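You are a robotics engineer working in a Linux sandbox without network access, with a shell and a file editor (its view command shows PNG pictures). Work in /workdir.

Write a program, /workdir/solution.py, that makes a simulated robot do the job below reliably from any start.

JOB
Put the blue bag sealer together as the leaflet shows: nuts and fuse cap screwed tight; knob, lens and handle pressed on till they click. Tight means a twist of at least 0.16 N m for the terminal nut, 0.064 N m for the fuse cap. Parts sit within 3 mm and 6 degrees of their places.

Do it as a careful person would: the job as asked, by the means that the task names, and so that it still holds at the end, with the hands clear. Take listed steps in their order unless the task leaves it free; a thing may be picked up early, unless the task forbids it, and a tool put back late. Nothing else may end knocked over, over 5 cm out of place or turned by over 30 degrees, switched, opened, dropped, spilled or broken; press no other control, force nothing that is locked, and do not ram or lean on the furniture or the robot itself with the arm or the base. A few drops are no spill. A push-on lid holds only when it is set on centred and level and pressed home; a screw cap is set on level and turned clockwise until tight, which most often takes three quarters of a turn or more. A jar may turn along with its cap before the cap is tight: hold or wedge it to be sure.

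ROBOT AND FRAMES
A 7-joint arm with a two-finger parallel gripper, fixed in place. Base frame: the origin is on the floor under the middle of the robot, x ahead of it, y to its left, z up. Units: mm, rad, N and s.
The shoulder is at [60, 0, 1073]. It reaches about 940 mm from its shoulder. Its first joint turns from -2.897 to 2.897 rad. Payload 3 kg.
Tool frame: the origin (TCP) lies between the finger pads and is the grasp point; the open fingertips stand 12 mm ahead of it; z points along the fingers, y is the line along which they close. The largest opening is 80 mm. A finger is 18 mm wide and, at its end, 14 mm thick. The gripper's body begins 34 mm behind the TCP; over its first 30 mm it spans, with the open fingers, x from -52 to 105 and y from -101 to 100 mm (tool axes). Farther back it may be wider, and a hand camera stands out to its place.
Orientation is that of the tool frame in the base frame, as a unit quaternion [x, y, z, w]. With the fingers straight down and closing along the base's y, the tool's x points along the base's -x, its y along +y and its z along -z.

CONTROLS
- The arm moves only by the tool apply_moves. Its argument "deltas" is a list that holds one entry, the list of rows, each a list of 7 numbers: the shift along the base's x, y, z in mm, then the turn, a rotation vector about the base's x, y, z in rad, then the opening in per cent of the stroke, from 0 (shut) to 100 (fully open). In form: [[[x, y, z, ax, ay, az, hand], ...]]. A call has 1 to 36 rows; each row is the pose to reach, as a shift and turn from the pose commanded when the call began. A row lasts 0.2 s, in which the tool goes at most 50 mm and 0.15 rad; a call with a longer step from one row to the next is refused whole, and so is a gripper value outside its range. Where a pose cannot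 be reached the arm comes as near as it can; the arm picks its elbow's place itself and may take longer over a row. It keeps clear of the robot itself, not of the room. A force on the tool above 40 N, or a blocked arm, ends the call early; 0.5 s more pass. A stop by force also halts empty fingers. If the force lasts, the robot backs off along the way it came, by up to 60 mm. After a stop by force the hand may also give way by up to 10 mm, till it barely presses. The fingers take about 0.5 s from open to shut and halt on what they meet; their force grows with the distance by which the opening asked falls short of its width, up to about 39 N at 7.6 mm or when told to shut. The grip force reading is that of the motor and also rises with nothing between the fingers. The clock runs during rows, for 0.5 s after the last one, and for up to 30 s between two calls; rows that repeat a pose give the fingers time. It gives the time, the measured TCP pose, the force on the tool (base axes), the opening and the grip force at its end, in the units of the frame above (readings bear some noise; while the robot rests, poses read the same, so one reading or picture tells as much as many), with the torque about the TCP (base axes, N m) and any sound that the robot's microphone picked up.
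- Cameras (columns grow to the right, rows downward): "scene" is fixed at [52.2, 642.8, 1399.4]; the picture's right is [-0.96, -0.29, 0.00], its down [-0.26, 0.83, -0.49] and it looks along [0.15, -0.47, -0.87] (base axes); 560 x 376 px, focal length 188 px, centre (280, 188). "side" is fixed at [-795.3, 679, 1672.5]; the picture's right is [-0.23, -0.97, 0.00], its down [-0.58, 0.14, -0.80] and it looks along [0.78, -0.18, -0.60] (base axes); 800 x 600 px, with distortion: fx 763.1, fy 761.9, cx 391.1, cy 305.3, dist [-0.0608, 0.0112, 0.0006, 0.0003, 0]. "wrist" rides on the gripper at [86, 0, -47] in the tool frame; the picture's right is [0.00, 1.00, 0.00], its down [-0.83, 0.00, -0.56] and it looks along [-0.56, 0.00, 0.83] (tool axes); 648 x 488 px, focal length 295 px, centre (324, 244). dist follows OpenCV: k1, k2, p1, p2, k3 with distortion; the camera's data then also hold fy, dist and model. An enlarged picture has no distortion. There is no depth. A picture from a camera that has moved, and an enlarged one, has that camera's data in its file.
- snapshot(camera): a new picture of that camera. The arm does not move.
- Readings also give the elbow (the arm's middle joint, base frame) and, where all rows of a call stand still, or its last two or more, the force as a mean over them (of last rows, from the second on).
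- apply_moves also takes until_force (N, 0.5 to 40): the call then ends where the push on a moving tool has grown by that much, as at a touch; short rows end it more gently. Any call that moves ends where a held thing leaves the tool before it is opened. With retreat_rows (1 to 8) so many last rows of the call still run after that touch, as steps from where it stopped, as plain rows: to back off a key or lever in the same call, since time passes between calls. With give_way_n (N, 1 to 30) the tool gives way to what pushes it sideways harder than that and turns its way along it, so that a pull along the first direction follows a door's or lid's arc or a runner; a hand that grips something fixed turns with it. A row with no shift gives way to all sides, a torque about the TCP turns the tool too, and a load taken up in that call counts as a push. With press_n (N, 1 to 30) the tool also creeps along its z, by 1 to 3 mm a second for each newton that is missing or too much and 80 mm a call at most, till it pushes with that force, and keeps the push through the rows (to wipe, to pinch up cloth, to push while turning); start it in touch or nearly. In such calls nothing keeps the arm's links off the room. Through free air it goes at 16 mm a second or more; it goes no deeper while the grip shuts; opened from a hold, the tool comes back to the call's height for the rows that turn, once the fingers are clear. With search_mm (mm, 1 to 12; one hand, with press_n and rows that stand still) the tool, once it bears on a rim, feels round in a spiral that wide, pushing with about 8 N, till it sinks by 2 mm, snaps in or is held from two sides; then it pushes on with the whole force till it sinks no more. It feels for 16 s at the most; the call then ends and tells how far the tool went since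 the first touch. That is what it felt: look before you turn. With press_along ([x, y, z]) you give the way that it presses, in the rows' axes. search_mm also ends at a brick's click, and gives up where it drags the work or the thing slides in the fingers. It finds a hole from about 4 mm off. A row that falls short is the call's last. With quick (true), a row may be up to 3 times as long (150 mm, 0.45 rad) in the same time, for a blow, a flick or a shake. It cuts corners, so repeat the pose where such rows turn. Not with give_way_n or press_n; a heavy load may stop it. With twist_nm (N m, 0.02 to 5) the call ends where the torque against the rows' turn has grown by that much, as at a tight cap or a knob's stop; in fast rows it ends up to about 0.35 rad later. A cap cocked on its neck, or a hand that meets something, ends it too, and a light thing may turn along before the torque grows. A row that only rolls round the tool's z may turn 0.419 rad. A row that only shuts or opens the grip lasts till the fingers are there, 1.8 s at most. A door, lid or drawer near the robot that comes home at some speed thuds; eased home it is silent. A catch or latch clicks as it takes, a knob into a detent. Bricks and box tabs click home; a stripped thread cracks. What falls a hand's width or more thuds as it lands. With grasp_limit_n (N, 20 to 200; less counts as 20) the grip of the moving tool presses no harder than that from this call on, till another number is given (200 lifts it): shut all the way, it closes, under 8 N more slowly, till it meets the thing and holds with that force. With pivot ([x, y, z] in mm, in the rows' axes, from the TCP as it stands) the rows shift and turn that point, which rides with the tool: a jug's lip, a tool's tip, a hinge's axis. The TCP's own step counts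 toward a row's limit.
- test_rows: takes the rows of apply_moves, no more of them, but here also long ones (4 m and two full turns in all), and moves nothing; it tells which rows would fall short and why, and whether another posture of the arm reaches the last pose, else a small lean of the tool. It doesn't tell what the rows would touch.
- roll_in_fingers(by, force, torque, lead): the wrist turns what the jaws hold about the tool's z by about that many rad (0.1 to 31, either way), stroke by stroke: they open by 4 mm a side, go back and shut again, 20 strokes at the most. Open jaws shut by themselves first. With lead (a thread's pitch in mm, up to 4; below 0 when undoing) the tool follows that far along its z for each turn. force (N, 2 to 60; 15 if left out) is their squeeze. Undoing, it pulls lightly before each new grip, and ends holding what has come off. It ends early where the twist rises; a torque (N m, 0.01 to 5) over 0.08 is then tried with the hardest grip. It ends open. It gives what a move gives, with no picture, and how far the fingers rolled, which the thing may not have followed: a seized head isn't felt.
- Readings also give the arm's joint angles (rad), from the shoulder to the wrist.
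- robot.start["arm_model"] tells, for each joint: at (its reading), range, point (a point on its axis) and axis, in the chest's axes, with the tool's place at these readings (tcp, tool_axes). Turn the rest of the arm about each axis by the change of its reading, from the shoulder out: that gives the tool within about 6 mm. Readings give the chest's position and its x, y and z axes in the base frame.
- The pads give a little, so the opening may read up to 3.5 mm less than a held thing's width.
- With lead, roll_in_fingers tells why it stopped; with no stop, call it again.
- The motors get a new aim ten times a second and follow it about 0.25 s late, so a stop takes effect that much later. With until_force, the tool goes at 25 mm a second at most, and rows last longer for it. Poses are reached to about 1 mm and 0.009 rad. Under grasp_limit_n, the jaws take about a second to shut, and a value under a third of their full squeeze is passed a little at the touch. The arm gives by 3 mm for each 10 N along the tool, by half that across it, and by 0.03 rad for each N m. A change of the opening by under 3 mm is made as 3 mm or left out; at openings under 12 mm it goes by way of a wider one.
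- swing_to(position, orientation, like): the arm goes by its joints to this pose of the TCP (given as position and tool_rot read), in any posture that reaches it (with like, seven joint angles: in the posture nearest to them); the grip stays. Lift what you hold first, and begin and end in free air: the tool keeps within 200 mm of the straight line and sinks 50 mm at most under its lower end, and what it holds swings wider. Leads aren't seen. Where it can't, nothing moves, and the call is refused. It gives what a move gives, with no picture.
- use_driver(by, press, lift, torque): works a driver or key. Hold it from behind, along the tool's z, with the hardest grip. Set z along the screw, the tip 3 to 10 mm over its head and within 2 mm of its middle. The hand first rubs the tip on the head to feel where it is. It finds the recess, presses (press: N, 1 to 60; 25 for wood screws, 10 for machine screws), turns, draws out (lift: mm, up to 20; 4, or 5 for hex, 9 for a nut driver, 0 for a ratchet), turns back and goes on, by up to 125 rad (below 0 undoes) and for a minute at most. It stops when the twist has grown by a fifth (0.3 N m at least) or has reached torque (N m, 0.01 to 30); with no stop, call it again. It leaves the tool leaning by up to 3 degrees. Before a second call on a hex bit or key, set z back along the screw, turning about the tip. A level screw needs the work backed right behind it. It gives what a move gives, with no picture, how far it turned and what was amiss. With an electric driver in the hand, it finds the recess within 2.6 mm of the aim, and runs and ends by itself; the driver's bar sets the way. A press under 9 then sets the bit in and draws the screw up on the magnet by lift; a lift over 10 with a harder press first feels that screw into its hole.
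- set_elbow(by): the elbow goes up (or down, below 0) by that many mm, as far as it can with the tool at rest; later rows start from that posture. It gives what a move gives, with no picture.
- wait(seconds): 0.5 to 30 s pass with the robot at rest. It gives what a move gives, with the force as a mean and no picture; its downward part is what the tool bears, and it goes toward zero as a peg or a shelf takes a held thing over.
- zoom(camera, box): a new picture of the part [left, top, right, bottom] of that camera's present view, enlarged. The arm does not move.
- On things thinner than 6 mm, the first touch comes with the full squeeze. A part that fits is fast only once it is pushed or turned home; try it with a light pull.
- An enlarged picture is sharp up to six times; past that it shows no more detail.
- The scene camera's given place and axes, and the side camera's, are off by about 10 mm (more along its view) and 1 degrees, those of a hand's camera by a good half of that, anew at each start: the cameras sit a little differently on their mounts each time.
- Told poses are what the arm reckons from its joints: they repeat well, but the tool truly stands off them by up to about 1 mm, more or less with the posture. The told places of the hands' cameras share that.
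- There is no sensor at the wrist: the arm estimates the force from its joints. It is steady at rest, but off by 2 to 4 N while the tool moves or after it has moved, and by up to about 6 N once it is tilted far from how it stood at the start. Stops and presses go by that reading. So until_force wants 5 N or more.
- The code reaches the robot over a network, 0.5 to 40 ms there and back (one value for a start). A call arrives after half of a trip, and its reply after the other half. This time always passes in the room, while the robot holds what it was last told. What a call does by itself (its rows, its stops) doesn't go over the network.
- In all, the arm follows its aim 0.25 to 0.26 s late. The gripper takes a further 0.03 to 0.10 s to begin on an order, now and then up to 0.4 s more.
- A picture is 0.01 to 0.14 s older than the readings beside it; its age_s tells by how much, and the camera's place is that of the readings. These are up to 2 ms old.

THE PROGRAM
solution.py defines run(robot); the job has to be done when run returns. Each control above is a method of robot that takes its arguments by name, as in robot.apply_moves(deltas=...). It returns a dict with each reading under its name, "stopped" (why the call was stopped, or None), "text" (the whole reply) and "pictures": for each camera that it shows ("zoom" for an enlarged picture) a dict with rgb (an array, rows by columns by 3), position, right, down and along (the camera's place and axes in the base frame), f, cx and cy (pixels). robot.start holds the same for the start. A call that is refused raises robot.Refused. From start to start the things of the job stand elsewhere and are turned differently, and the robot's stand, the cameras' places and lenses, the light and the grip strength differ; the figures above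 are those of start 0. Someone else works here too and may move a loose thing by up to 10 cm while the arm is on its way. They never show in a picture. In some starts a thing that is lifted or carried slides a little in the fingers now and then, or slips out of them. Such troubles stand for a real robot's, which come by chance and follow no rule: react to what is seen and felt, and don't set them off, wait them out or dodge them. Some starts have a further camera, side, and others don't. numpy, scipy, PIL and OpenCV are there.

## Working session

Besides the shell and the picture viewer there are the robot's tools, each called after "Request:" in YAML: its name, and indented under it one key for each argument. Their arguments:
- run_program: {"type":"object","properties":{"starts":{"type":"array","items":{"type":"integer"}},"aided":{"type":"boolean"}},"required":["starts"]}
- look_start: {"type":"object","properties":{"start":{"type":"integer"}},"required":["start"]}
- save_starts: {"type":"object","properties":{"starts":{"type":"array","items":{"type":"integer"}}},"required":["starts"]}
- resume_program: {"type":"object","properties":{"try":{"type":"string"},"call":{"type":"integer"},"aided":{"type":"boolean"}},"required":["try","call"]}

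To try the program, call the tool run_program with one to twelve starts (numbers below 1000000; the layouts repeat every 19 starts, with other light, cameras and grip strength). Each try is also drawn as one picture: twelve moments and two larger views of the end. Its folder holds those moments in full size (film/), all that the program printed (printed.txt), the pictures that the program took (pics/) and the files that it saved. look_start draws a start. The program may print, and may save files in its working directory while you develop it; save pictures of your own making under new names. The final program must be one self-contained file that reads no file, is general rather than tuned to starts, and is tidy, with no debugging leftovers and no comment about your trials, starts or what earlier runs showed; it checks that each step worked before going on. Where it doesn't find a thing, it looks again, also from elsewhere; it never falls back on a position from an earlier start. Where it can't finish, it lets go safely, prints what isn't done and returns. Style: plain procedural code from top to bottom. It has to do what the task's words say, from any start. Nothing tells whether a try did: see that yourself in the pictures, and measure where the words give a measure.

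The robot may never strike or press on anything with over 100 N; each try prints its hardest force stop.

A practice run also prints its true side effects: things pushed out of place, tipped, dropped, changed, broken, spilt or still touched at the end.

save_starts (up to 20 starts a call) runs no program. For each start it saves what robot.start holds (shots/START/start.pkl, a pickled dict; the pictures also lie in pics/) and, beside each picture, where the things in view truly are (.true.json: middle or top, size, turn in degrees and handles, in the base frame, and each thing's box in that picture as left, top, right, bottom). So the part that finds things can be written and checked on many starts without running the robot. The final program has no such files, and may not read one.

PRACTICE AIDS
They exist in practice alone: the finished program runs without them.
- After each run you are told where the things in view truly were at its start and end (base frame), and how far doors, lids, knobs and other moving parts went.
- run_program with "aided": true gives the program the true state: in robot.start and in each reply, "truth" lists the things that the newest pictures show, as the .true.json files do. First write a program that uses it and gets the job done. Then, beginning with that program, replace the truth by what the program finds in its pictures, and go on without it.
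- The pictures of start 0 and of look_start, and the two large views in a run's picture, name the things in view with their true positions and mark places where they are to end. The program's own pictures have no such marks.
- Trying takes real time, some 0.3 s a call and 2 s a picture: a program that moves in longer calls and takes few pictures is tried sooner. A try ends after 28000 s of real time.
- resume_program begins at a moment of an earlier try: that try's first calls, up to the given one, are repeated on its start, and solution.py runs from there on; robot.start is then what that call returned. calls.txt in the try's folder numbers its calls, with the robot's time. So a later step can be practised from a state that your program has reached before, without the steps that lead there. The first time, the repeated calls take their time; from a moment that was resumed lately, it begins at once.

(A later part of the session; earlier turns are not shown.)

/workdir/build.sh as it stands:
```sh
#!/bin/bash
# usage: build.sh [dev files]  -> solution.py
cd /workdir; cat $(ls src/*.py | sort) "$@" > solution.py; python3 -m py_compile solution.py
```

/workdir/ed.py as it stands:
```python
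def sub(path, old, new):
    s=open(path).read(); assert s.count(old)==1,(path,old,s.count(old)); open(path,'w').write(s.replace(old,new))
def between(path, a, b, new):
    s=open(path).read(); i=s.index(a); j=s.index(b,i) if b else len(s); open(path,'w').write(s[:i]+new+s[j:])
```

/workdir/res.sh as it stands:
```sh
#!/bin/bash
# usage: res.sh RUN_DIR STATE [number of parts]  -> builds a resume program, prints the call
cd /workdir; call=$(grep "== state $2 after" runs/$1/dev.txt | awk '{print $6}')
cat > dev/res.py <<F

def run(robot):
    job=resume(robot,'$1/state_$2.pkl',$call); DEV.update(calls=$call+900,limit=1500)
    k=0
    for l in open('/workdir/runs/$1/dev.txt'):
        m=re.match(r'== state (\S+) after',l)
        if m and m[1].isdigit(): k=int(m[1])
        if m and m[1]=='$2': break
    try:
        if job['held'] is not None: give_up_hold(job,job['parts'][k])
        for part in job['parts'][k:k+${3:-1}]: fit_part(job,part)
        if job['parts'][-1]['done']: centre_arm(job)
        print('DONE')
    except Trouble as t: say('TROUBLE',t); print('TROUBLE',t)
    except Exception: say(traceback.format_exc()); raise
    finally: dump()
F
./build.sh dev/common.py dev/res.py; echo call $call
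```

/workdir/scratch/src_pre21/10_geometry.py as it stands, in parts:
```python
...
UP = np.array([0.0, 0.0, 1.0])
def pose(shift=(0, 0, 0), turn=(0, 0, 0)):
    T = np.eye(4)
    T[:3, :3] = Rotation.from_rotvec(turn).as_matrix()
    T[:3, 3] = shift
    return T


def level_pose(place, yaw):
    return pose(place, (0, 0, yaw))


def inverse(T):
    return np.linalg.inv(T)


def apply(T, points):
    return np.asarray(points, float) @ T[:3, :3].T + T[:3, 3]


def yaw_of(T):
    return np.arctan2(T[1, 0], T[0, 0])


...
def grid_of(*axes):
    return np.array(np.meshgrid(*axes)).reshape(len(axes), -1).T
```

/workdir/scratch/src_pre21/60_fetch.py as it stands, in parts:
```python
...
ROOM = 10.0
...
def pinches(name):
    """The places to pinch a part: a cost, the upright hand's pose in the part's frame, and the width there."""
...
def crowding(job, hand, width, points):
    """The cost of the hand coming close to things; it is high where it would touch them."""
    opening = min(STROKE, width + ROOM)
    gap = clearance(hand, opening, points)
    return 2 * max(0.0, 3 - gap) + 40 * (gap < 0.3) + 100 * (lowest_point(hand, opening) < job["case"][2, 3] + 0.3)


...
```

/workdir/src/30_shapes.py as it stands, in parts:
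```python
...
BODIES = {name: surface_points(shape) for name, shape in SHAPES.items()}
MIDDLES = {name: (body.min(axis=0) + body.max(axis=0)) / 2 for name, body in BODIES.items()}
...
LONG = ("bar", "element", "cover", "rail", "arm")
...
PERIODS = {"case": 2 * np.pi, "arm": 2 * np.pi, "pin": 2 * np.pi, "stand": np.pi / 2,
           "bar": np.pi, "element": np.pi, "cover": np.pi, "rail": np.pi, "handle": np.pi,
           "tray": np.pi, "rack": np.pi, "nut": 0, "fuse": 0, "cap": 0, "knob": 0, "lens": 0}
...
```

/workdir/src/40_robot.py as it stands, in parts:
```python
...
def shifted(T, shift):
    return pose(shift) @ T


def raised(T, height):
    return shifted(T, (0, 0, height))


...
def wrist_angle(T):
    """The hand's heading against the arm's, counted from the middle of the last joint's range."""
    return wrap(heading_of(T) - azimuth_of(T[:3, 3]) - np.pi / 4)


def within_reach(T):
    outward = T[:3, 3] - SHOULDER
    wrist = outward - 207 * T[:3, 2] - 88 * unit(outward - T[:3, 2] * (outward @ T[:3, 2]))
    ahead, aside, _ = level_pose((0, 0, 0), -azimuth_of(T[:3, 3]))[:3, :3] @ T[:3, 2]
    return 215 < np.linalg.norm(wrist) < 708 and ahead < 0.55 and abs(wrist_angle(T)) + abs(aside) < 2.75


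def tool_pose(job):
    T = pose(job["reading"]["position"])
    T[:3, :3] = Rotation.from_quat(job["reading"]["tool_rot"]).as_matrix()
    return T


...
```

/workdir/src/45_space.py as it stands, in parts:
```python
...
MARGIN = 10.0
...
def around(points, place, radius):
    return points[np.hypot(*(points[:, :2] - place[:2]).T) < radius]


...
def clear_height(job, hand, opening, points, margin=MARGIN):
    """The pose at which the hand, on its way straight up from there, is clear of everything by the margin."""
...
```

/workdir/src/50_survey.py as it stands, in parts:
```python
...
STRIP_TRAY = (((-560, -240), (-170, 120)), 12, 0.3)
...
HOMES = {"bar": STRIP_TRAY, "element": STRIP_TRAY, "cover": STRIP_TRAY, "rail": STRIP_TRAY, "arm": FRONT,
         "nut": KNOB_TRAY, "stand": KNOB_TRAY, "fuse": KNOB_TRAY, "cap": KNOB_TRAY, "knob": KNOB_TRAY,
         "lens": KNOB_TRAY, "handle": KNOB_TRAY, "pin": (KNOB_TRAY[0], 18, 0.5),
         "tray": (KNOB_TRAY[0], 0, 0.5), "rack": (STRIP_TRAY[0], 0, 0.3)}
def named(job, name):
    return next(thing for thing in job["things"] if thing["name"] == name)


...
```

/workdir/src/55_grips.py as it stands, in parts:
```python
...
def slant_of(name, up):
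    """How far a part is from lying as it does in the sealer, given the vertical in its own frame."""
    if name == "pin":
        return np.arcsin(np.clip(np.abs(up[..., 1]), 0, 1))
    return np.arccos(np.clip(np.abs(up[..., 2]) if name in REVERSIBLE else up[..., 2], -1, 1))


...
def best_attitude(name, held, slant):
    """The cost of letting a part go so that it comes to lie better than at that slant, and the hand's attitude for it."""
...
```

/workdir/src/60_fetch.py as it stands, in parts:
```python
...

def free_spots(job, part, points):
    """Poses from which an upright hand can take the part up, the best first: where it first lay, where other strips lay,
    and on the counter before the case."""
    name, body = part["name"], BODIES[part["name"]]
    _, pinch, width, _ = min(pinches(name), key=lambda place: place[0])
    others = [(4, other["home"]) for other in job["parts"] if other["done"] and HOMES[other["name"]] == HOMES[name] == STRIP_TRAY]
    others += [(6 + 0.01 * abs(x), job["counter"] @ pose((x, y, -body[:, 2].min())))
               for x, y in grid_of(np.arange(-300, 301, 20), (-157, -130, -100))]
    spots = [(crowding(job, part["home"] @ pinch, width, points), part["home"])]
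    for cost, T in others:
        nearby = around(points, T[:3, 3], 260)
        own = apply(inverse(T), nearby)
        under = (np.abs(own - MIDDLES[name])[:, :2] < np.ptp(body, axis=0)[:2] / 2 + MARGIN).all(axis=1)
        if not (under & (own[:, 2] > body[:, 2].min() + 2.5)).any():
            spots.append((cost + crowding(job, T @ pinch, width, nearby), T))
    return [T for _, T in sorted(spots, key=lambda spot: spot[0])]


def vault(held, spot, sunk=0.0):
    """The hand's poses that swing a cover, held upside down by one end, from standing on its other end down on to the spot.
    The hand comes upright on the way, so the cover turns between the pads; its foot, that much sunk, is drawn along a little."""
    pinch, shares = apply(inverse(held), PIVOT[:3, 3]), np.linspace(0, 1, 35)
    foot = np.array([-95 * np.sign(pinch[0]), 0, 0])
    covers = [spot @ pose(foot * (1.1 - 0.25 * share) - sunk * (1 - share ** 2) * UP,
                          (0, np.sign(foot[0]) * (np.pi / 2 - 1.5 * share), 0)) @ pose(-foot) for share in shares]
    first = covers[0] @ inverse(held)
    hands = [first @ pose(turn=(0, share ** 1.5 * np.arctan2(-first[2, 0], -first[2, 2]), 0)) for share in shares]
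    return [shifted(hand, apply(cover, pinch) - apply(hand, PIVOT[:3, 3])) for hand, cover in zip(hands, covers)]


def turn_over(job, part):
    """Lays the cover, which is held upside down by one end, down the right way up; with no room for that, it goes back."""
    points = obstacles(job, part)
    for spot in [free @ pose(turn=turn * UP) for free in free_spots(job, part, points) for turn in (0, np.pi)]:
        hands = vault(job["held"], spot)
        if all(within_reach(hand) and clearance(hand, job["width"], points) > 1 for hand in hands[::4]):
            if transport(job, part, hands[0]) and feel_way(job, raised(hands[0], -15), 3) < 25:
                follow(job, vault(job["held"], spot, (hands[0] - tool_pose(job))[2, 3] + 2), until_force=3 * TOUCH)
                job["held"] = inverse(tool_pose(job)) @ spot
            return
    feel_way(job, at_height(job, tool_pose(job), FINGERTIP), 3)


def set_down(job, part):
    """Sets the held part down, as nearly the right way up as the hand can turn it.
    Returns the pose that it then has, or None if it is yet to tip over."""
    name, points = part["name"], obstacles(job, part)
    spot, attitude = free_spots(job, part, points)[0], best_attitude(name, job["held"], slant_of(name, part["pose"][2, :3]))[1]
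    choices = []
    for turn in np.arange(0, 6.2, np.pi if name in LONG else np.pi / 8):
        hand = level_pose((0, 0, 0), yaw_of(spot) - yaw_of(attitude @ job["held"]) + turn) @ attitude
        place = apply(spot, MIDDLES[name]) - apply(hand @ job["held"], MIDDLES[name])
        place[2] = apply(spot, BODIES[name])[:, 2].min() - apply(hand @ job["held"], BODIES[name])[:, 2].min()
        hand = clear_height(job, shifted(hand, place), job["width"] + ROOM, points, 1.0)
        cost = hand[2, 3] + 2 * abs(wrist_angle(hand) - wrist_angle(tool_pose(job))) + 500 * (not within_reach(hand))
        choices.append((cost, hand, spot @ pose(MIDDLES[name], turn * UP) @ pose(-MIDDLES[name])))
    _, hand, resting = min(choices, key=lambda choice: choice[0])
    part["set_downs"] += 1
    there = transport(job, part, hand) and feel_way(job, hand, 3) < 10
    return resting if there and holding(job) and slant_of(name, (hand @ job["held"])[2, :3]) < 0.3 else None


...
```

```bash
cd /workdir && cat > /tmp/e.py <<'E'
from ed import *
between('src/60_fetch.py','def free_spots(','def vault(','''def free_spots(job, part, points):
    """Poses from which an upright hand can take the part up, each with a cost, the best first: where it first lay,
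    elsewhere on its tray, and on the counter before the case, off which round things may roll."""
    name, body = part["name"], BODIES[part["name"]]
    _, pinch, width, _ = min(pinches(name), key=lambda place: place[0])
    tray = named(job, "rack" if HOMES[name] == STRIP_TRAY else "tray")["pose"]
    on_tray = grid_of([0], np.arange(-80, 81, 20), [12]) if name in LONG else grid_of(*[np.arange(-60, 61, 30)] * 2, [4])
    places = [(4, tray @ pose(place)) for place in on_tray if tray is not None]
    places += [(6 + 0.01 * abs(x) + 12 * (not PERIODS[name]), job["counter"] @ pose((x, y, 0)))
               for x, y in grid_of(np.arange(-300, 301, 20), (-157, -130, -100))]
    spots = [(crowding(job, part["home"] @ pinch, width, points), part["home"])]
    for cost, place in places:
        T, nearby = raised(place, -body[:, 2].min()), around(points, place[:3, 3], 260)
        standing = apply(inverse(T), nearby[nearby[:, 2] > place[2, 3] + 2.5]) - MIDDLES[name]
        if not (np.abs(standing[:, :2]) < np.ptp(body, axis=0)[:2] / 2 + MARGIN).all(axis=1).any():
            spots.append((cost + crowding(job, T @ pinch, width, nearby), T))
    return sorted(spots, key=lambda spot: spot[0])


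''')
sub('src/60_fetch.py','for free in free_spots(job, part, points) for','for _, free in free_spots(job, part, points) for')
between('src/60_fetch.py','    spot, attitude = free_spots','    part["set_downs"] += 1','''    attitude, choices = best_attitude(name, job["held"], slant_of(name, part["pose"][2, :3]))[1], []
    for crowd, spot in free_spots(job, part, points):
        if choices and crowd >= min(choice[0] for choice in choices):
            break
        for turn in np.arange(0, 6.2, np.pi if name in LONG else np.pi / 6):
            hand = level_pose((0, 0, 0), yaw_of(spot) - yaw_of(attitude @ job["held"]) + turn) @ attitude
            place = apply(spot, MIDDLES[name]) - apply(hand @ job["held"], MIDDLES[name])
            place[2] = apply(spot, BODIES[name])[:, 2].min() - apply(hand @ job["held"], BODIES[name])[:, 2].min()
            hand = clear_height(job, shifted(hand, place), job["width"] + ROOM, points, 1.0)
            cost = hand[2, 3] - place[2] + 2 * abs(wrist_angle(hand) - wrist_angle(tool_pose(job))) + 500 * (not within_reach(hand))
            choices.append((crowd + cost, hand, spot @ pose(MIDDLES[name], turn * UP) @ pose(-MIDDLES[name])))
    _, hand, resting = min(choices, key=lambda choice: choice[0])
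''')
E
./py /tmp/e.py; sed -n '/^def set_down/,/^def give_up/p' src/60_fetch.py; ./res.sh 028_start109 d4 1
```

```text
def set_down(job, part):
    """Sets the held part down, as nearly the right way up as the hand can turn it.
    Returns the pose that it then has, or None if it is yet to tip over."""
    name, points = part["name"], obstacles(job, part)
    attitude, choices = best_attitude(name, job["held"], slant_of(name, part["pose"][2, :3]))[1], []
    for crowd, spot in free_spots(job, part, points):
        if choices and crowd >= min(choice[0] for choice in choices):
            break
        for turn in np.arange(0, 6.2, np.pi if name in LONG else np.pi / 6):
            hand = level_pose((0, 0, 0), yaw_of(spot) - yaw_of(attitude @ job["held"]) + turn) @ attitude
            place = apply(spot, MIDDLES[name]) - apply(hand @ job["held"], MIDDLES[name])
            place[2] = apply(spot, BODIES[name])[:, 2].min() - apply(hand @ job["held"], BODIES[name])[:, 2].min()
            hand = clear_height(job, shifted(hand, place), job["width"] + ROOM, points, 1.0)
            cost = hand[2, 3] - place[2] + 2 * abs(wrist_angle(hand) - wrist_angle(tool_pose(job))) + 500 * (not within_reach(hand))
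            choices.append((crowd + cost, hand, spot @ pose(MIDDLES[name], turn * UP) @ pose(-MIDDLES[name])))
    _, hand, resting = min(choices, key=lambda choice: choice[0])
    part["set_downs"] += 1
    there = transport(job, part, hand) and feel_way(job, hand, 3) < 10
    return resting if there and holding(job) and slant_of(name, (hand @ job["held"])[2, :3]) < 0.3 else None


def give_up_hold(job, part):
call 228
```

Request:
resume_program:
  try: "runs/028_start109"
  call: 228
  aided: true

```text
start 109: the program ran to its end; ended at 1032 s after 102 calls; force stops 0; side effects: none; picture: runs/040_start109/film.png
truly, at the start (base frame, mm): blue sealer case middle [499.0, 491.0, 757.0], turned -46.0 degrees; insulating bar middle [142.0, 664.0, 718.0], turned -45.0 degrees; heating element middle [172.0, 694.0, 715.0], turned -45.0 degrees; clamp rail middle [234.0, 756.0, 718.0], turned -45.0 degrees; clamp rail middle [263.0, 784.0, 718.0], turned -45.0 degrees; strip cover middle [203.0, 725.0, 719.0], turned -45.0 degrees; ceramic fuse middle [705.0, 162.0, 722.0], turned -42.0 degrees; blue pressure arm middle [398.0, 423.0, 724.0], turned -39.0 degrees; hinge pin middle [788.0, 255.0, 720.0], turned -42.0 degrees; terminal nut middle [588.0, 233.0, 712.0], turned 63.0 degrees; terminal nut middle [711.0, 252.0, 712.0], turned -96.0 degrees; fuse cap middle [620.0, 263.0, 719.0], turned 22.0 degrees; timer knob middle [659.0, 300.0, 714.0], turned -27.0 degrees; lamp lens middle [658.0, 160.0, 713.0], turned 11.0 degrees; arm handle middle [717.0, 328.0, 716.0], turned -42.0 degrees
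truly, at the end (base frame, mm): blue sealer case middle [497.0, 491.0, 757.0], turned -46.0 degrees; insulating bar middle [529.0, 473.0, 766.0], turned -46.0 degrees; heating element middle [529.0, 473.0, 771.0], turned 134.0 degrees; clamp rail middle [234.0, 756.0, 718.0], turned -45.0 degrees; clamp rail middle [263.0, 784.0, 718.0], turned -45.0 degrees; strip cover middle [203.0, 725.0, 719.0], turned -45.0 degrees; ceramic fuse middle [705.0, 162.0, 722.0], turned -42.0 degrees; blue pressure arm middle [398.0, 423.0, 724.0], turned -39.0 degrees; hinge pin middle [788.0, 255.0, 720.0], turned -42.0 degrees; terminal nut middle [605.0, 394.0, 778.0], turned -150.0 degrees; terminal nut middle [454.0, 553.0, 778.0], turned -163.0 degrees; fuse cap middle [620.0, 263.0, 719.0], turned 22.0 degrees; timer knob middle [666.0, 304.0, 714.0], turned -22.0 degrees; lamp lens middle [658.0, 160.0, 713.0], turned 11.0 degrees; arm handle middle [721.0, 332.0, 716.0], turned -46.0 degrees; knob tray middle [707.0, 254.0, 712.0], turned -42.0 degrees
DONE
```

```bash
cd /workdir && cut -c1-230 runs/040_start109/dev.txt | grep -v "case#\|held#\|look#\|roll_\|seat#" | head -120
```

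```text
== state 3 after call 231 t 635.1 real 1
## terminal nut at the free end
  !! LOOK_FOR terminal nut at the free end
   hunt [233, 235, 237] [199.2 -56.2   0. ] 70 -> 0.76 [171.8 -63.9  13.4] [-3141     0     0] slant 3.14 4.8s
   hunt [239, 241, 243] [171.8 -63.9   6.9] 14 -> 0.74 [171.8 -63.7  13.3] [-3141     0     0] slant 3.14 4.6s
  found [171.8 -63.7  13.3] [-3141     0     0]
   TRUE terminal nut [171.7 -63.5   5.8] yaw 96 tilt 180 [ 0. 13.]
   TRUE terminal nut [-74.  12.  76.] yaw -117 tilt 0 [69. 82.]
   choice [ 1.7  6.4 -2.7] !! REGRASP cost 88 lean/roll 2.61 0.00 pitch -0.53 head 1.83 swing 0.0 gap 3.2 low 1.3 0.3s
   choice [ 1.7  6.4 -2.7] !! REGRASP cost 88 lean/roll 2.61 0.00 pitch -0.53 head 1.83 swing 0.0 gap 3.2 low 1.3 0.6s
  grip True w 21.6 force 33.2 at [173.6 -70.7  16.2 heading 1.83 wrist -0.31
   transport True [314.4 -68.9  48.8] 2.9s
  !! SET_DOWN at [314.3 -68.5  38. ] hand z [0.81, -0.0, -0.59] slant 1.66 low 17.8
  !! LOOK_FOR terminal nut at the free end
   hunt [259, 261, 263] [319.1 -75.4   0. ] 70 -> 0.84 [305.3 -61.7   3.9] [0 0 0] slant 0.00 4.7s
   hunt [265, 267, 269] [305.3 -61.7  10.4] 14 -> 0.83 [305.3 -61.7   3.7] [0 0 0] slant 0.00 5.2s
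  found [305.3 -61.7   3.7] [0 0 0]
   TRUE terminal nut [306.1 -61.4   9.7] yaw -28 tilt 0 [ 4. 17.]
   TRUE terminal nut [-74.  12.  76.] yaw -117 tilt 0 [69. 82.]
   choice [ 0.   0.  15.5] direct cost 1 lean/roll -0.00 0.00 pitch 0.00 head 2.36 swing 0.0 gap 4.8 low 7.4 0.3s
   choice [ 0.   0.  15.5] direct cost 1 lean/roll -0.00 0.00 pitch 0.00 head 2.36 swing 0.0 gap 4.8 low 7.4 0.3s
  grip True w 22.1 force 33.2 at [305.  -61.7  19.5 heading 2.36 wrist 0.41
   transport True [145.6  11.  105.1] 1.9s
  #283 apply {'until_force': 8.0} [145.2  12.3  90.4] F [-0.7, -0.2, 1.9] w 22.1 | stopped in row 5: touch
  #284 apply {'until_force': 8.0} [145.1  12.2  90.3] F [-0.4, 0.5, 2.2] w 22.1 | stopped in row 4: touch
  set_on True [-0.   0.8  5.9]
  INSPECT nut True 0.82 0.82 0.85 0.81 [-0.1  0.3 -0.2] [ 3 -3  0]
   TRUE terminal nut [144.8  12.2  75.8] yaw -104 tilt 0 [69. 82.]
   TRUE terminal nut [-74.5  12.5  75.8] yaw -117 tilt 0 [69. 82.]
```

```bash
cd /workdir; ./build.sh dev/common.py; cat rep.py
```

```text
import sys,re,glob
# usage: rep.py RUN  -> only the unusual lines of each start
for d in sorted(glob.glob('/workdir/runs/%s_start*'%sys.argv[1]),key=lambda d:int(d.split('start')[-1])):
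    try: L=open(d+'/dev.txt').read().split('\n')
    except: print(d,'no log'); continue
    print('=====',d.split('/')[-1]); head=None; out=[]; show=0
    for l in L:
        if l.startswith('## '): head=l[3:]; continue
        odd=re.search(r'!!|False|left the|passed its limit|out of reach|TROUBLE|END|Error|blocked|thud|crack|TURN|NUDGE',l) and 'case#' not in l and 'grip False' not in l or (show and ('TRUE' in l or 'found' in l))
        m=re.match(r'\s+held#\d+ True \S+ \S+ \[([^\]]*)\] \[([^\]]*)\]',l)
        if m and (max(abs(float(x)) for x in m[1].split())>2.2 or max(abs(float(x)) for x in m[2].split())>40): odd=True
        if 'grip False' in l: odd=True
        if 'LOOK_FOR ' in l or 'INSPECT' in l and 'False' in l: show=1
        elif 'TRUE' not in l and 'found' not in l and 'spotted' not in l and 'case#' not in l and 'search' not in l: show=0
        if odd:
            l=re.sub(r'\s+',' ',l).replace('; the commanded pose is now the measured one','').replace("{'until_force': 8.0}",'uf')
            out.append((head,l[:125]))
    last=None; n=0; cap=int(sys.argv[2]) if len(sys.argv)>2 else 7
    for h,l in out:
        if h!=last: n=0; print(' ##',h); last=h
        n+=1
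        if n<=cap or 'END' in l or 'TROUBLE' in l: print('  ',l)
```

Request:
run_program:
  starts: [120,121,122,123,124,125,126,127,128,129,130,133]
  aided: true

```text
start 120: the program ran to its end; ended at 1270 s after 525 calls; force stops 0; side effects: none; picture: runs/041_start120/film.png
truly, at the start (base frame, mm): blue sealer case middle [436.0, 500.0, 757.0], turned -46.0 degrees; insulating bar middle [88.0, 685.0, 718.0], turned -43.0 degrees; heating element middle [117.0, 715.0, 715.0], turned -43.0 degrees; clamp rail middle [177.0, 779.0, 718.0], turned -43.0 degrees; clamp rail middle [204.0, 808.0, 718.0], turned -43.0 degrees; strip cover middle [147.0, 747.0, 719.0], turned -43.0 degrees; ceramic fuse middle [631.0, 162.0, 722.0], turned -39.0 degrees; blue pressure arm middle [370.0, 412.0, 724.0], turned -43.0 degrees; hinge pin middle [709.0, 259.0, 720.0], turned -39.0 degrees; terminal nut middle [677.0, 192.0, 712.0], turned 92.0 degrees; terminal nut middle [520.0, 176.0, 708.0], turned -96.0 degrees; fuse cap middle [570.0, 286.0, 719.0], turned -39.0 degrees; timer knob middle [617.0, 248.0, 714.0], turned -39.0 degrees; lamp lens middle [660.0, 155.0, 713.0], turned 37.0 degrees; arm handle middle [651.0, 314.0, 716.0], turned 103.0 degrees
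truly, at the end (base frame, mm): blue sealer case middle [435.0, 499.0, 757.0], turned -46.0 degrees; insulating bar middle [468.0, 483.0, 766.0], turned -46.0 degrees; heating element middle [468.0, 483.0, 771.0], turned -46.0 degrees; clamp rail middle [452.0, 468.0, 766.0], turned -46.0 degrees; clamp rail middle [484.0, 498.0, 766.0], turned -46.0 degrees; strip cover middle [468.0, 484.0, 768.0], turned -46.0 degrees; ceramic fuse middle [368.0, 518.0, 778.0], turned -61.0 degrees; blue pressure arm middle [444.0, 508.0, 795.0], turned -46.0 degrees; hinge pin middle [346.0, 605.0, 797.0], turned -46.0 degrees; terminal nut middle [392.0, 562.0, 778.0], turned -22.0 degrees; terminal nut middle [545.0, 403.0, 778.0], turned -140.0 degrees; fuse cap middle [368.0, 518.0, 784.0], turned -67.0 degrees; timer knob middle [434.0, 449.0, 773.0], turned -67.0 degrees; lamp lens middle [489.0, 392.0, 771.0], turned -54.0 degrees; arm handle middle [520.0, 429.0, 817.0], turned 133.0 degrees; bag sealer leaflet middle [735.0, 495.0, 841.0], turned -45.0 degrees
The sealer is put together.

start 121: the program ran to its end; ended at 1185 s after 469 calls; force stops 0; side effects: none; picture: runs/041_start121/film.png
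truly, at the start (base frame, mm): blue sealer case middle [455.0, 535.0, 757.0], turned -45.0 degrees; insulating bar middle [82.0, 671.0, 718.0], turned -49.0 degrees; heating element middle [114.0, 699.0, 715.0], turned -49.0 degrees; clamp rail middle [180.0, 757.0, 718.0], turned -49.0 degrees; clamp rail middle [210.0, 783.0, 718.0], turned -49.0 degrees; strip cover middle [147.0, 728.0, 719.0], turned -49.0 degrees; ceramic fuse middle [645.0, 138.0, 722.0], turned -43.0 degrees; blue pressure arm middle [388.0, 401.0, 724.0], turned -36.0 degrees; hinge pin middle [730.0, 229.0, 720.0], turned -43.0 degrees; terminal nut middle [550.0, 219.0, 712.0], turned -43.0 degrees; terminal nut middle [585.0, 165.0, 712.0], turned -179.0 degrees; fuse cap middle [593.0, 265.0, 719.0], turned -43.0 degrees; timer knob middle [637.0, 225.0, 714.0], turned -43.0 degrees; lamp lens middle [603.0, 351.0, 709.0], turned 157.0 degrees; arm handle middle [660.0, 304.0, 716.0], turned -43.0 degrees; serving spoon middle [554.0, 769.0, 982.0], turned 86.0 degrees
truly, at the end (base frame, mm): blue sealer case middle [454.0, 534.0, 757.0], turned -45.0 degrees; insulating bar middle [487.0, 518.0, 766.0], turned -45.0 degrees; heating element middle [487.0, 518.0, 771.0], turned -45.0 degrees; clamp rail middle [472.0, 503.0, 766.0], turned -45.0 degrees; clamp rail middle [502.0, 533.0, 766.0], turned -45.0 degrees; strip cover middle [487.0, 518.0, 768.0], turned -45.0 degrees; ceramic fuse middle [386.0, 552.0, 778.0], turned -59.0 degrees; blue pressure arm middle [462.0, 542.0, 795.0], turned -45.0 degrees; hinge pin middle [363.0, 638.0, 797.0], turned -45.0 degrees; terminal nut middle [565.0, 441.0, 778.0], turned -100.0 degrees; terminal nut middle [409.0, 596.0, 778.0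], turned 138.0 degrees; fuse cap middle [386.0, 551.0, 784.0], turned -73.0 degrees; timer knob middle [453.0, 484.0, 773.0], turned -72.0 degrees; lamp lens middle [510.0, 428.0, 771.0], turned 68.0 degrees; arm handle middle [540.0, 465.0, 817.0], turned -45.0 degrees; bag sealer leaflet middle [743.0, 495.0, 841.0], turned -43.0 degrees
The sealer is put together.

start 122: the program ran to its end; ended at 1190 s after 479 calls; force stops 0; side effects: none; picture: runs/041_start122/film.png
truly, at the start (base frame, mm): blue sealer case middle [440.0, 516.0, 757.0], turned -43.0 degrees; insulating bar middle [106.0, 653.0, 718.0], turned -40.0 degrees; heating element middle [133.0, 685.0, 715.0], turned -40.0 degrees; clamp rail middle [190.0, 752.0, 718.0], turned -40.0 degrees; clamp rail middle [216.0, 783.0, 718.0], turned -40.0 degrees; strip cover middle [161.0, 719.0, 719.0], turned -40.0 degrees; ceramic fuse middle [612.0, 173.0, 722.0], turned -45.0 degrees; blue pressure arm middle [369.0, 407.0, 724.0], turned -38.0 degrees; hinge pin middle [700.0, 261.0, 720.0], turned -45.0 degrees; terminal nut middle [509.0, 193.0, 708.0], turned 33.0 degrees; terminal nut middle [573.0, 182.0, 712.0], turned 22.0 degrees; fuse cap middle [530.0, 236.0, 719.0], turned -37.0 degrees; timer knob middle [607.0, 260.0, 714.0], turned -45.0 degrees; lamp lens middle [622.0, 106.0, 709.0], turned 126.0 degrees; arm handle middle [633.0, 339.0, 716.0], turned -45.0 degrees; strip tray middle [160.0, 717.0, 708.0], turned -40.0 degrees
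truly, at the end (base frame, mm): blue sealer case middle [438.0, 515.0, 757.0], turned -42.0 degrees; insulating bar middle [471.0, 501.0, 766.0], turned -42.0 degrees; heating element middle [472.0, 501.0, 771.0], turned -42.0 degrees; clamp rail middle [486.0, 517.0, 766.0], turned -42.0 degrees; clamp rail middle [457.0, 484.0, 766.0], turned -42.0 degrees; strip cover middle [470.0, 501.0, 768.0], turned -42.0 degrees; ceramic fuse middle [369.0, 528.0, 778.0], turned -73.0 degrees; blue pressure arm middle [446.0, 524.0, 795.0], turned -42.0 degrees; hinge pin middle [341.0, 614.0, 797.0], turned -42.0 degrees; terminal nut middle [554.0, 427.0, 778.0], turned 7.0 degrees; terminal nut middle [390.0, 574.0, 778.0], turned 11.0 degrees; fuse cap middle [369.0, 528.0, 784.0], turned -51.0 degrees; timer knob middle [440.0, 465.0, 773.0], turned -74.0 degrees; lamp lens middle [499.0, 412.0, 771.0], turned 40.0 degrees; arm handle middle [528.0, 451.0, 817.0], turned -42.0 degrees; bag sealer leaflet middle [742.0, 502.0, 841.0], turned -45.0 degrees
The sealer is put together.

start 123: the program ran to its end; ended at 1268 s after 524 calls; force stops 0; side effects: none; picture: runs/041_start123/film.png
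truly, at the start (base frame, mm): blue sealer case middle [485.0, 487.0, 757.0], turned -44.0 degrees; insulating bar middle [124.0, 639.0, 718.0], turned -47.0 degrees; heating element middle [155.0, 667.0, 715.0], turned -47.0 degrees; clamp rail middle [220.0, 727.0, 718.0], turned -47.0 degrees; clamp rail middle [250.0, 754.0, 718.0], turned -47.0 degrees; strip cover middle [188.0, 697.0, 719.0], turned -47.0 degrees; ceramic fuse middle [647.0, 138.0, 722.0], turned -45.0 degrees; blue pressure arm middle [381.0, 401.0, 724.0], turned -56.0 degrees; hinge pin middle [735.0, 226.0, 720.0], turned -45.0 degrees; terminal nut middle [568.0, 244.0, 712.0], turned -148.0 degrees; terminal nut middle [598.0, 180.0, 712.0], turned -45.0 degrees; fuse cap middle [550.0, 195.0, 719.0], turned -151.0 degrees; timer knob middle [642.0, 225.0, 714.0], turned -45.0 degrees; lamp lens middle [699.0, 112.0, 709.0], turned -174.0 degrees; arm handle middle [671.0, 316.0, 716.0], turned -14.0 degrees; knob tray middle [654.0, 230.0, 712.0], turned -45.0 degrees
truly, at the end (base frame, mm): blue sealer case middle [486.0, 487.0, 757.0], turned -43.0 degrees; insulating bar middle [520.0, 472.0, 766.0], turned -43.0 degrees; heating element middle [520.0, 472.0, 771.0], turned -43.0 degrees; clamp rail middle [506.0, 455.0, 766.0], turned -43.0 degrees; clamp rail middle [535.0, 487.0, 766.0], turned -42.0 degrees; strip cover middle [520.0, 471.0, 768.0], turned -43.0 degrees; blue pressure arm middle [495.0, 496.0, 795.0], turned -43.0 degrees; hinge pin middle [392.0, 587.0, 797.0], turned -42.0 degrees; terminal nut middle [601.0, 397.0, 778.0], turned 152.0 degrees; terminal nut middle [439.0, 546.0, 778.0], turned -122.0 degrees; fuse cap middle [418.0, 501.0, 784.0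], turned -149.0 degrees; timer knob middle [487.0, 436.0, 773.0], turned -73.0 degrees; lamp lens middle [546.0, 382.0, 771.0], turned 96.0 degrees; arm handle middle [576.0, 422.0, 817.0], turned 137.0 degrees; bag sealer leaflet middle [771.0, 459.0, 841.0], turned -45.0 degrees; knob tray middle [655.0, 230.0, 712.0], turned -45.0 degrees
The sealer is put together.

start 124: the program ran to its end; ended at 1157 s after 477 calls; force stops 0; side effects: none; picture: runs/041_start124/film.png
truly, at the start (base frame, mm): blue sealer case middle [412.0, 410.0, 757.0], turned -45.0 degrees; insulating bar middle [85.0, 552.0, 718.0], turned -45.0 degrees; heating element middle [115.0, 582.0, 715.0], turned -45.0 degrees; clamp rail middle [177.0, 644.0, 718.0], turned -45.0 degrees; clamp rail middle [206.0, 673.0, 718.0], turned -45.0 degrees; strip cover middle [146.0, 613.0, 719.0], turned -45.0 degrees; ceramic fuse middle [569.0, 61.0, 722.0], turned -46.0 degrees; blue pressure arm middle [297.0, 313.0, 724.0], turned 119.0 degrees; hinge pin middle [659.0, 147.0, 720.0], turned -46.0 degrees; terminal nut middle [407.0, 149.0, 708.0], turned -76.0 degrees; terminal nut middle [482.0, 133.0, 712.0], turned 110.0 degrees; fuse cap middle [525.0, 70.0, 719.0], turned 9.0 degrees; timer knob middle [535.0, 152.0, 714.0], turned 132.0 degrees; lamp lens middle [590.0, 130.0, 713.0], turned 72.0 degrees; arm handle middle [593.0, 226.0, 716.0], turned -46.0 degrees; knob tray middle [578.0, 153.0, 712.0], turned -46.0 degrees
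truly, at the end (base frame, mm): blue sealer case middle [411.0, 408.0, 757.0], turned -45.0 degrees; insulating bar middle [445.0, 391.0, 766.0], turned -45.0 degrees; heating element middle [445.0, 391.0, 771.0], turned -45.0 degrees; clamp rail middle [430.0, 375.0, 766.0], turned -45.0 degrees; clamp rail middle [460.0, 406.0, 766.0], turned -44.0 degrees; strip cover middle [445.0, 390.0, 768.0], turned -45.0 degrees; blue pressure arm middle [420.0, 417.0, 795.0], turned -45.0 degrees; hinge pin middle [320.0, 512.0, 797.0], turned -45.0 degrees; terminal nut middle [523.0, 314.0, 778.0], turned -68.0 degrees; terminal nut middle [367.0, 469.0, 778.0], turned 44.0 degrees; fuse cap middle [344.0, 424.0, 784.0], turned 9.0 degrees; timer knob middle [411.0, 357.0, 773.0], turned 103.0 degrees; lamp lens middle [467.0, 301.0, 771.0], turned 57.0 degrees; arm handle middle [499.0, 339.0, 817.0], turned -45.0 degrees; bag sealer leaflet middle [700.0, 389.0, 841.0], turned -45.0 degrees; knob tray middle [578.0, 153.0, 712.0], turned -46.0 degrees
The sealer is put together.

start 125: the program ran to its end; ended at 1174 s after 455 calls; force stops 0; side effects: none; picture: runs/041_start125/film.png
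truly, at the start (base frame, mm): blue sealer case middle [389.0, 399.0, 757.0], turned -41.0 degrees; insulating bar middle [65.0, 555.0, 718.0], turned -38.0 degrees; heating element middle [91.0, 588.0, 715.0], turned -38.0 degrees; clamp rail middle [145.0, 657.0, 718.0], turned -38.0 degrees; clamp rail middle [170.0, 688.0, 718.0], turned -38.0 degrees; strip cover middle [118.0, 622.0, 719.0], turned -38.0 degrees; ceramic fuse middle [559.0, 67.0, 722.0], turned -44.0 degrees; blue pressure arm middle [319.0, 302.0, 724.0], turned -42.0 degrees; hinge pin middle [647.0, 155.0, 720.0], turned -44.0 degrees; terminal nut middle [535.0, 203.0, 712.0], turned -83.0 degrees; terminal nut middle [509.0, 109.0, 712.0], turned -44.0 degrees; fuse cap middle [552.0, 127.0, 719.0], turned 29.0 degrees; timer knob middle [573.0, 169.0, 714.0], turned -125.0 degrees; lamp lens middle [621.0, 88.0, 713.0], turned -67.0 degrees; arm handle middle [579.0, 232.0, 716.0], turned -44.0 degrees; strip tray middle [117.0, 621.0, 708.0], turned -38.0 degrees
truly, at the end (base frame, mm): blue sealer case middle [387.0, 398.0, 757.0], turned -41.0 degrees; insulating bar middle [420.0, 383.0, 766.0], turned -41.0 degrees; heating element middle [420.0, 383.0, 771.0], turned -42.0 degrees; clamp rail middle [436.0, 400.0, 766.0], turned -42.0 degrees; clamp rail middle [407.0, 367.0, 766.0], turned -42.0 degrees; strip cover middle [422.0, 384.0, 768.0], turned -41.0 degrees; blue pressure arm middle [394.0, 406.0, 795.0], turned -41.0 degrees; hinge pin middle [290.0, 496.0, 797.0], turned -41.0 degrees; terminal nut middle [503.0, 311.0, 778.0], turned -146.0 degrees; terminal nut middle [338.0, 456.0, 778.0], turned -108.0 degrees; fuse cap middle [318.0, 410.0, 784.0], turned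 -2.0 degrees; timer knob middle [389.0, 348.0, 773.0], turned -157.0 degrees; lamp lens middle [449.0, 295.0, 771.0], turned -164.0 degrees; arm handle middle [477.0, 333.0, 817.0], turned -42.0 degrees; bag sealer leaflet middle [700.0, 389.0, 841.0], turned -45.0 degrees; knob tray middle [566.0, 158.0, 712.0], turned -44.0 degrees
The sealer is put together.

start 126: the program ran to its end; ended at 1249 s after 502 calls; force stops 0; side effects: none; picture: runs/041_start126/film.png
truly, at the start (base frame, mm): blue sealer case middle [483.0, 497.0, 757.0], turned -48.0 degrees; insulating bar middle [131.0, 641.0, 718.0], turned -47.0 degrees; heating element middle [162.0, 669.0, 715.0], turned -47.0 degrees; clamp rail middle [226.0, 729.0, 718.0], turned -47.0 degrees; clamp rail middle [256.0, 757.0, 718.0], turned -47.0 degrees; strip cover middle [194.0, 699.0, 719.0], turned -47.0 degrees; ceramic fuse middle [654.0, 127.0, 722.0], turned -47.0 degrees; blue pressure arm middle [416.0, 407.0, 724.0], turned 137.0 degrees; hinge pin middle [746.0, 211.0, 720.0], turned -47.0 degrees; terminal nut middle [674.0, 214.0, 712.0], turned 4.0 degrees; terminal nut middle [593.0, 222.0, 712.0], turned -37.0 degrees; fuse cap middle [709.0, 137.0, 719.0], turned 141.0 degrees; timer knob middle [602.0, 281.0, 714.0], turned 78.0 degrees; lamp lens middle [674.0, 100.0, 713.0], turned 122.0 degrees; arm handle middle [682.0, 292.0, 716.0], turned -47.0 degrees; knob tray middle [665.0, 219.0, 712.0], turned -47.0 degrees
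truly, at the end (base frame, mm): blue sealer case middle [483.0, 496.0, 757.0], turned -47.0 degrees; insulating bar middle [516.0, 478.0, 766.0], turned -47.0 degrees; heating element middle [515.0, 478.0, 771.0], turned -47.0 degrees; clamp rail middle [500.0, 463.0, 766.0], turned -48.0 degrees; clamp rail middle [532.0, 492.0, 766.0], turned -47.0 degrees; strip cover middle [516.0, 477.0, 768.0], turned -48.0 degrees; blue pressure arm middle [492.0, 504.0, 795.0], turned -47.0 degrees; hinge pin middle [396.0, 603.0, 797.0], turned -47.0 degrees; terminal nut middle [441.0, 559.0, 778.0], turned -54.0 degrees; terminal nut middle [591.0, 397.0, 778.0], turned -94.0 degrees; fuse cap middle [416.0, 515.0, 784.0], turned 52.0 degrees; timer knob middle [481.0, 445.0, 773.0], turned -12.0 degrees; lamp lens middle [535.0, 387.0, 771.0], turned 33.0 degrees; arm handle middle [567.0, 423.0, 817.0], turned -47.0 degrees; bag sealer leaflet middle [770.0, 460.0, 841.0], turned -45.0 degrees; icing crumb middle [559.0, 723.0, 942.0], turned -45.0 degrees
The sealer is put together.

start 127: the program ran to its end; ended at 1249 s after 502 calls; force stops 0; side effects: none; picture: runs/041_start127/film.png
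truly, at the start (base frame, mm): blue sealer case middle [417.0, 419.0, 757.0], turned -43.0 degrees; insulating bar middle [70.0, 543.0, 718.0], turned -48.0 degrees; heating element middle [101.0, 571.0, 715.0], turned -48.0 degrees; clamp rail middle [167.0, 630.0, 718.0], turned -48.0 degrees; clamp rail middle [197.0, 656.0, 718.0], turned -48.0 degrees; strip cover middle [134.0, 600.0, 719.0], turned -48.0 degrees; ceramic fuse middle [579.0, 50.0, 722.0], turned -50.0 degrees; blue pressure arm middle [347.0, 319.0, 724.0], turned 126.0 degrees; hinge pin middle [674.0, 131.0, 720.0], turned -50.0 degrees; terminal nut middle [494.0, 142.0, 712.0], turned -50.0 degrees; terminal nut middle [513.0, 105.0, 712.0], turned 91.0 degrees; fuse cap middle [562.0, 166.0, 719.0], turned -20.0 degrees; timer knob middle [605.0, 129.0, 714.0], turned -74.0 degrees; lamp lens middle [627.0, 68.0, 713.0], turned -135.0 degrees; arm handle middle [614.0, 214.0, 716.0], turned -50.0 degrees; knob tray middle [594.0, 141.0, 712.0], turned -50.0 degrees
truly, at the end (base frame, mm): blue sealer case middle [415.0, 418.0, 757.0], turned -43.0 degrees; insulating bar middle [449.0, 404.0, 766.0], turned -43.0 degrees; heating element middle [448.0, 403.0, 771.0], turned -43.0 degrees; clamp rail middle [433.0, 387.0, 766.0], turned -43.0 degrees; clamp rail middle [463.0, 419.0, 766.0], turned -42.0 degrees; strip cover middle [448.0, 403.0, 768.0], turned -43.0 degrees; ceramic fuse middle [346.0, 432.0, 778.0], turned -72.0 degrees; blue pressure arm middle [423.0, 427.0, 795.0], turned -43.0 degrees; hinge pin middle [320.0, 519.0, 797.0], turned -43.0 degrees; terminal nut middle [529.0, 328.0, 778.0], turned -106.0 degrees; terminal nut middle [368.0, 478.0, 778.0],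 turned 50.0 degrees; fuse cap middle [346.0, 432.0, 784.0], turned -50.0 degrees; timer knob middle [416.0, 368.0, 773.0], turned -73.0 degrees; lamp lens middle [475.0, 313.0, 771.0], turned 164.0 degrees; arm handle middle [504.0, 353.0, 817.0], turned -43.0 degrees; bag sealer leaflet middle [711.0, 394.0, 841.0], turned -43.0 degrees
The sealer is put together.

start 128: the program ran to its end; ended at 1188 s after 501 calls; force stops 0; side effects: none; picture: runs/041_start128/film.png
truly, at the start (base frame, mm): blue sealer case middle [499.0, 491.0, 757.0], turned -46.0 degrees; insulating bar middle [142.0, 664.0, 718.0], turned -45.0 degrees; heating element middle [172.0, 694.0, 715.0], turned -45.0 degrees; clamp rail middle [235.0, 756.0, 718.0], turned -45.0 degrees; clamp rail middle [263.0, 784.0, 718.0], turned -45.0 degrees; strip cover middle [203.0, 725.0, 719.0], turned -45.0 degrees; ceramic fuse middle [705.0, 162.0, 722.0], turned -42.0 degrees; blue pressure arm middle [398.0, 423.0, 724.0], turned -39.0 degrees; hinge pin middle [788.0, 254.0, 720.0], turned -42.0 degrees; terminal nut middle [588.0, 233.0, 712.0], turned 63.0 degrees; terminal nut middle [711.0, 251.0, 712.0], turned -96.0 degrees; fuse cap middle [620.0, 263.0, 719.0], turned 22.0 degrees; timer knob middle [659.0, 300.0, 714.0], turned -27.0 degrees; lamp lens middle [658.0, 160.0, 713.0], turned 11.0 degrees; arm handle middle [717.0, 328.0, 716.0], turned -42.0 degrees; knob tray middle [707.0, 254.0, 712.0], turned -42.0 degrees
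truly, at the end (base frame, mm): blue sealer case middle [498.0, 490.0, 757.0], turned -46.0 degrees; insulating bar middle [530.0, 473.0, 766.0], turned -46.0 degrees; heating element middle [530.0, 474.0, 771.0], turned -46.0 degrees; clamp rail middle [515.0, 458.0, 766.0], turned -46.0 degrees; clamp rail middle [546.0, 488.0, 766.0], turned -46.0 degrees; strip cover middle [531.0, 474.0, 768.0], turned -46.0 degrees; ceramic fuse middle [430.0, 509.0, 778.0], turned -62.0 degrees; blue pressure arm middle [507.0, 499.0, 795.0], turned -46.0 degrees; hinge pin middle [408.0, 596.0, 797.0], turned -45.0 degrees; terminal nut middle [607.0, 394.0, 778.0], turned 10.0 degrees; terminal nut middle [454.0, 553.0, 778.0], turned -161.0 degrees; fuse cap middle [430.0, 508.0, 784.0], turned -37.0 degrees; timer knob middle [496.0, 440.0, 773.0], turned -88.0 degrees; lamp lens middle [551.0, 382.0, 771.0], turned 11.0 degrees; arm handle middle [583.0, 420.0, 817.0], turned -46.0 degrees; bag sealer leaflet middle [826.0, 503.0, 841.0], turned -46.0 degrees
The sealer is put together.

start 129: the program ran to its end; ended at 359 s after 141 calls; force stops 0; side effects: none; picture: runs/041_start129/film.png
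truly, at the start (base frame, mm): blue sealer case middle [393.0, 467.0, 757.0], turned -51.0 degrees; insulating bar middle [61.0, 637.0, 718.0], turned -48.0 degrees; heating element middle [93.0, 665.0, 715.0], turned -48.0 degrees; clamp rail middle [159.0, 723.0, 718.0], turned -48.0 degrees; clamp rail middle [189.0, 750.0, 718.0], turned -48.0 degrees; strip cover middle [126.0, 694.0, 719.0], turned -48.0 degrees; blue pressure arm middle [278.0, 401.0, 724.0], turned -41.0 degrees; hinge pin middle [686.0, 211.0, 720.0], turned -37.0 degrees; terminal nut middle [529.0, 245.0, 712.0], turned 105.0 degrees; terminal nut middle [649.0, 161.0, 712.0], turned 136.0 degrees; fuse cap middle [600.0, 333.0, 719.0], turned 48.0 degrees; timer knob middle [570.0, 191.0, 714.0], turned 141.0 degrees; lamp lens middle [601.0, 143.0, 713.0], turned 61.0 degrees; arm handle middle [638.0, 253.0, 716.0], turned -41.0 degrees; strip tray middle [124.0, 693.0, 708.0], turned -48.0 degrees
truly, at the end (base frame, mm): blue sealer case middle [454.0, 417.0, 757.0], turned -54.0 degrees; insulating bar middle [484.0, 396.0, 766.0], turned -54.0 degrees; heating element middle [422.0, 449.0, 774.0], turned -50.0 degrees; clamp rail middle [159.0, 723.0, 718.0], turned -48.0 degrees; clamp rail middle [189.0, 750.0, 718.0], turned -48.0 degrees; strip cover middle [126.0, 694.0, 719.0], turned -48.0 degrees; blue pressure arm middle [278.0, 401.0, 724.0], turned -41.0 degrees; hinge pin middle [700.0, 186.0, 720.0], turned -42.0 degrees; terminal nut middle [547.0, 234.0, 712.0], turned 100.0 degrees; terminal nut middle [658.0, 140.0, 712.0], turned 131.0 degrees; fuse cap middle [625.0, 316.0, 719.0], turned 43.0 degrees; timer knob middle [582.0, 176.0, 714.0], turned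 136.0 degrees; lamp lens middle [610.0, 126.0, 713.0], turned 56.0 degrees; arm handle middle [656.0, 232.0, 716.0], turned -45.0 degrees; strip tray middle [124.0, 693.0, 708.0], turned -48.0 degrees; crumpled film bag middle [258.0, 919.0, 710.0], its own corners [[268.0, 852.0, 710.0], [322.0, 896.0, 711.0], [252.0, 982.0, 709.0], [198.0, 938.0, 709.0]], 100% lying open
Stopped: the heating element is not in sight.
Not fitted: heating element, terminal nut by the hinge, terminal nut at the free end, strip cover, back clamp rail, front clamp rail, fuse, fuse cap, timer knob, lamp lens, pressure arm, hinge pin, handle.

start 130: the program ran to its end; ended at 1153 s after 464 calls; force stops 0; side effects: none; picture: runs/041_start130/film.png
truly, at the start (base frame, mm): blue sealer case middle [736.0, 37.0, 757.0], turned -91.0 degrees; insulating bar middle [589.0, 419.0, 718.0], turned -97.0 degrees; heating element middle [630.0, 413.0, 715.0], turned -97.0 degrees; clamp rail middle [718.0, 403.0, 718.0], turned -97.0 degrees; clamp rail middle [757.0, 398.0, 718.0], turned -97.0 degrees; strip cover middle [674.0, 408.0, 719.0], turned -97.0 degrees; ceramic fuse middle [608.0, -339.0, 722.0], turned -87.0 degrees; blue pressure arm middle [589.0, 73.0, 724.0], turned -92.0 degrees; hinge pin middle [733.0, -333.0, 720.0], turned -87.0 degrees; terminal nut middle [649.0, -291.0, 712.0], turned 20.0 degrees; terminal nut middle [623.0, -159.0, 708.0], turned -157.0 degrees; fuse cap middle [673.0, -230.0, 719.0], turned 6.0 degrees; timer knob middle [745.0, -290.0, 714.0], turned -177.0 degrees; lamp lens middle [579.0, -299.0, 713.0], turned 123.0 degrees; arm handle middle [735.0, -230.0, 716.0], turned -87.0 degrees; ring biscuit middle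 [637.0, -576.0, 727.0], turned -140.0 degrees
truly, at the end (base frame, mm): blue sealer case middle [735.0, 37.0, 757.0], turned -91.0 degrees; insulating bar middle [747.0, 2.0, 766.0], turned -91.0 degrees; heating element middle [746.0, 2.0, 771.0], turned -91.0 degrees; clamp rail middle [724.0, 2.0, 766.0], turned -91.0 degrees; clamp rail middle [768.0, 1.0, 766.0], turned -91.0 degrees; strip cover middle [746.0, 2.0, 768.0], turned -91.0 degrees; blue pressure arm middle [747.0, 37.0, 795.0], turned -91.0 degrees; hinge pin middle [747.0, 175.0, 797.0], turned -91.0 degrees; terminal nut middle [744.0, -108.0, 778.0], turned -37.0 degrees; terminal nut middle [748.0, 112.0, 778.0], turned 83.0 degrees; fuse cap middle [700.0, 98.0, 784.0], turned -24.0 degrees; timer knob middle [698.0, 3.0, 773.0], turned 109.0 degrees; lamp lens middle [697.0, -77.0, 771.0], turned 122.0 degrees; arm handle middle [745.0, -73.0, 817.0], turned -91.0 degrees; bag sealer leaflet middle [937.0, -179.0, 841.0], turned -91.0 degrees; knob tray middle [675.0, -275.0, 712.0], turned -87.0 degrees
The sealer is put together.

start 133: the program ran to its end; ended at 2336 s after 568 calls; force stops 0; side effects: none; picture: runs/041_start133/film.png
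truly, at the start (base frame, mm): blue sealer case middle [415.0, 491.0, 757.0], turned -47.0 degrees; insulating bar middle [45.0, 660.0, 718.0], turned -46.0 degrees; heating element middle [75.0, 689.0, 715.0], turned -46.0 degrees; clamp rail middle [139.0, 750.0, 718.0], turned -46.0 degrees; clamp rail middle [168.0, 778.0, 718.0], turned -46.0 degrees; strip cover middle [107.0, 720.0, 719.0], turned -46.0 degrees; ceramic fuse middle [584.0, 143.0, 722.0], turned -45.0 degrees; blue pressure arm middle [281.0, 419.0, 724.0], turned -58.0 degrees; hinge pin middle [672.0, 231.0, 720.0], turned -45.0 degrees; terminal nut middle [575.0, 211.0, 712.0], turned 85.0 degrees; terminal nut middle [544.0, 160.0, 712.0], turned -108.0 degrees; fuse cap middle [672.0, 279.0, 719.0], turned -53.0 degrees; timer knob middle [489.0, 176.0, 715.0], turned -154.0 degrees; lamp lens middle [502.0, 239.0, 713.0], turned 150.0 degrees; arm handle middle [605.0, 308.0, 716.0], turned -45.0 degrees; strip tray middle [106.0, 718.0, 708.0], turned -46.0 degrees
truly, at the end (base frame, mm): blue sealer case middle [414.0, 489.0, 757.0], turned -47.0 degrees; insulating bar middle [448.0, 471.0, 766.0], turned -47.0 degrees; heating element middle [447.0, 471.0, 771.0], turned -47.0 degrees; clamp rail middle [431.0, 457.0, 766.0], turned -47.0 degrees; clamp rail middle [462.0, 486.0, 766.0], turned -47.0 degrees; strip cover middle [447.0, 471.0, 768.0], turned -47.0 degrees; ceramic fuse middle [348.0, 509.0, 778.0], turned -62.0 degrees; blue pressure arm middle [423.0, 498.0, 795.0], turned -47.0 degrees; hinge pin middle [328.0, 597.0, 797.0], turned -48.0 degrees; terminal nut middle [372.0, 552.0, 778.0], turned 10.0 degrees; terminal nut middle [521.0, 391.0, 778.0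], turned -124.0 degrees; fuse cap middle [347.0, 509.0, 784.0], turned -101.0 degrees; timer knob middle [411.0, 439.0, 773.0], turned 128.0 degrees; lamp lens middle [465.0, 380.0, 771.0], turned 114.0 degrees; arm handle middle [498.0, 417.0, 817.0], turned -48.0 degrees; bag sealer leaflet middle [718.0, 465.0, 841.0], turned -41.0 degrees
The sealer is put together.
```

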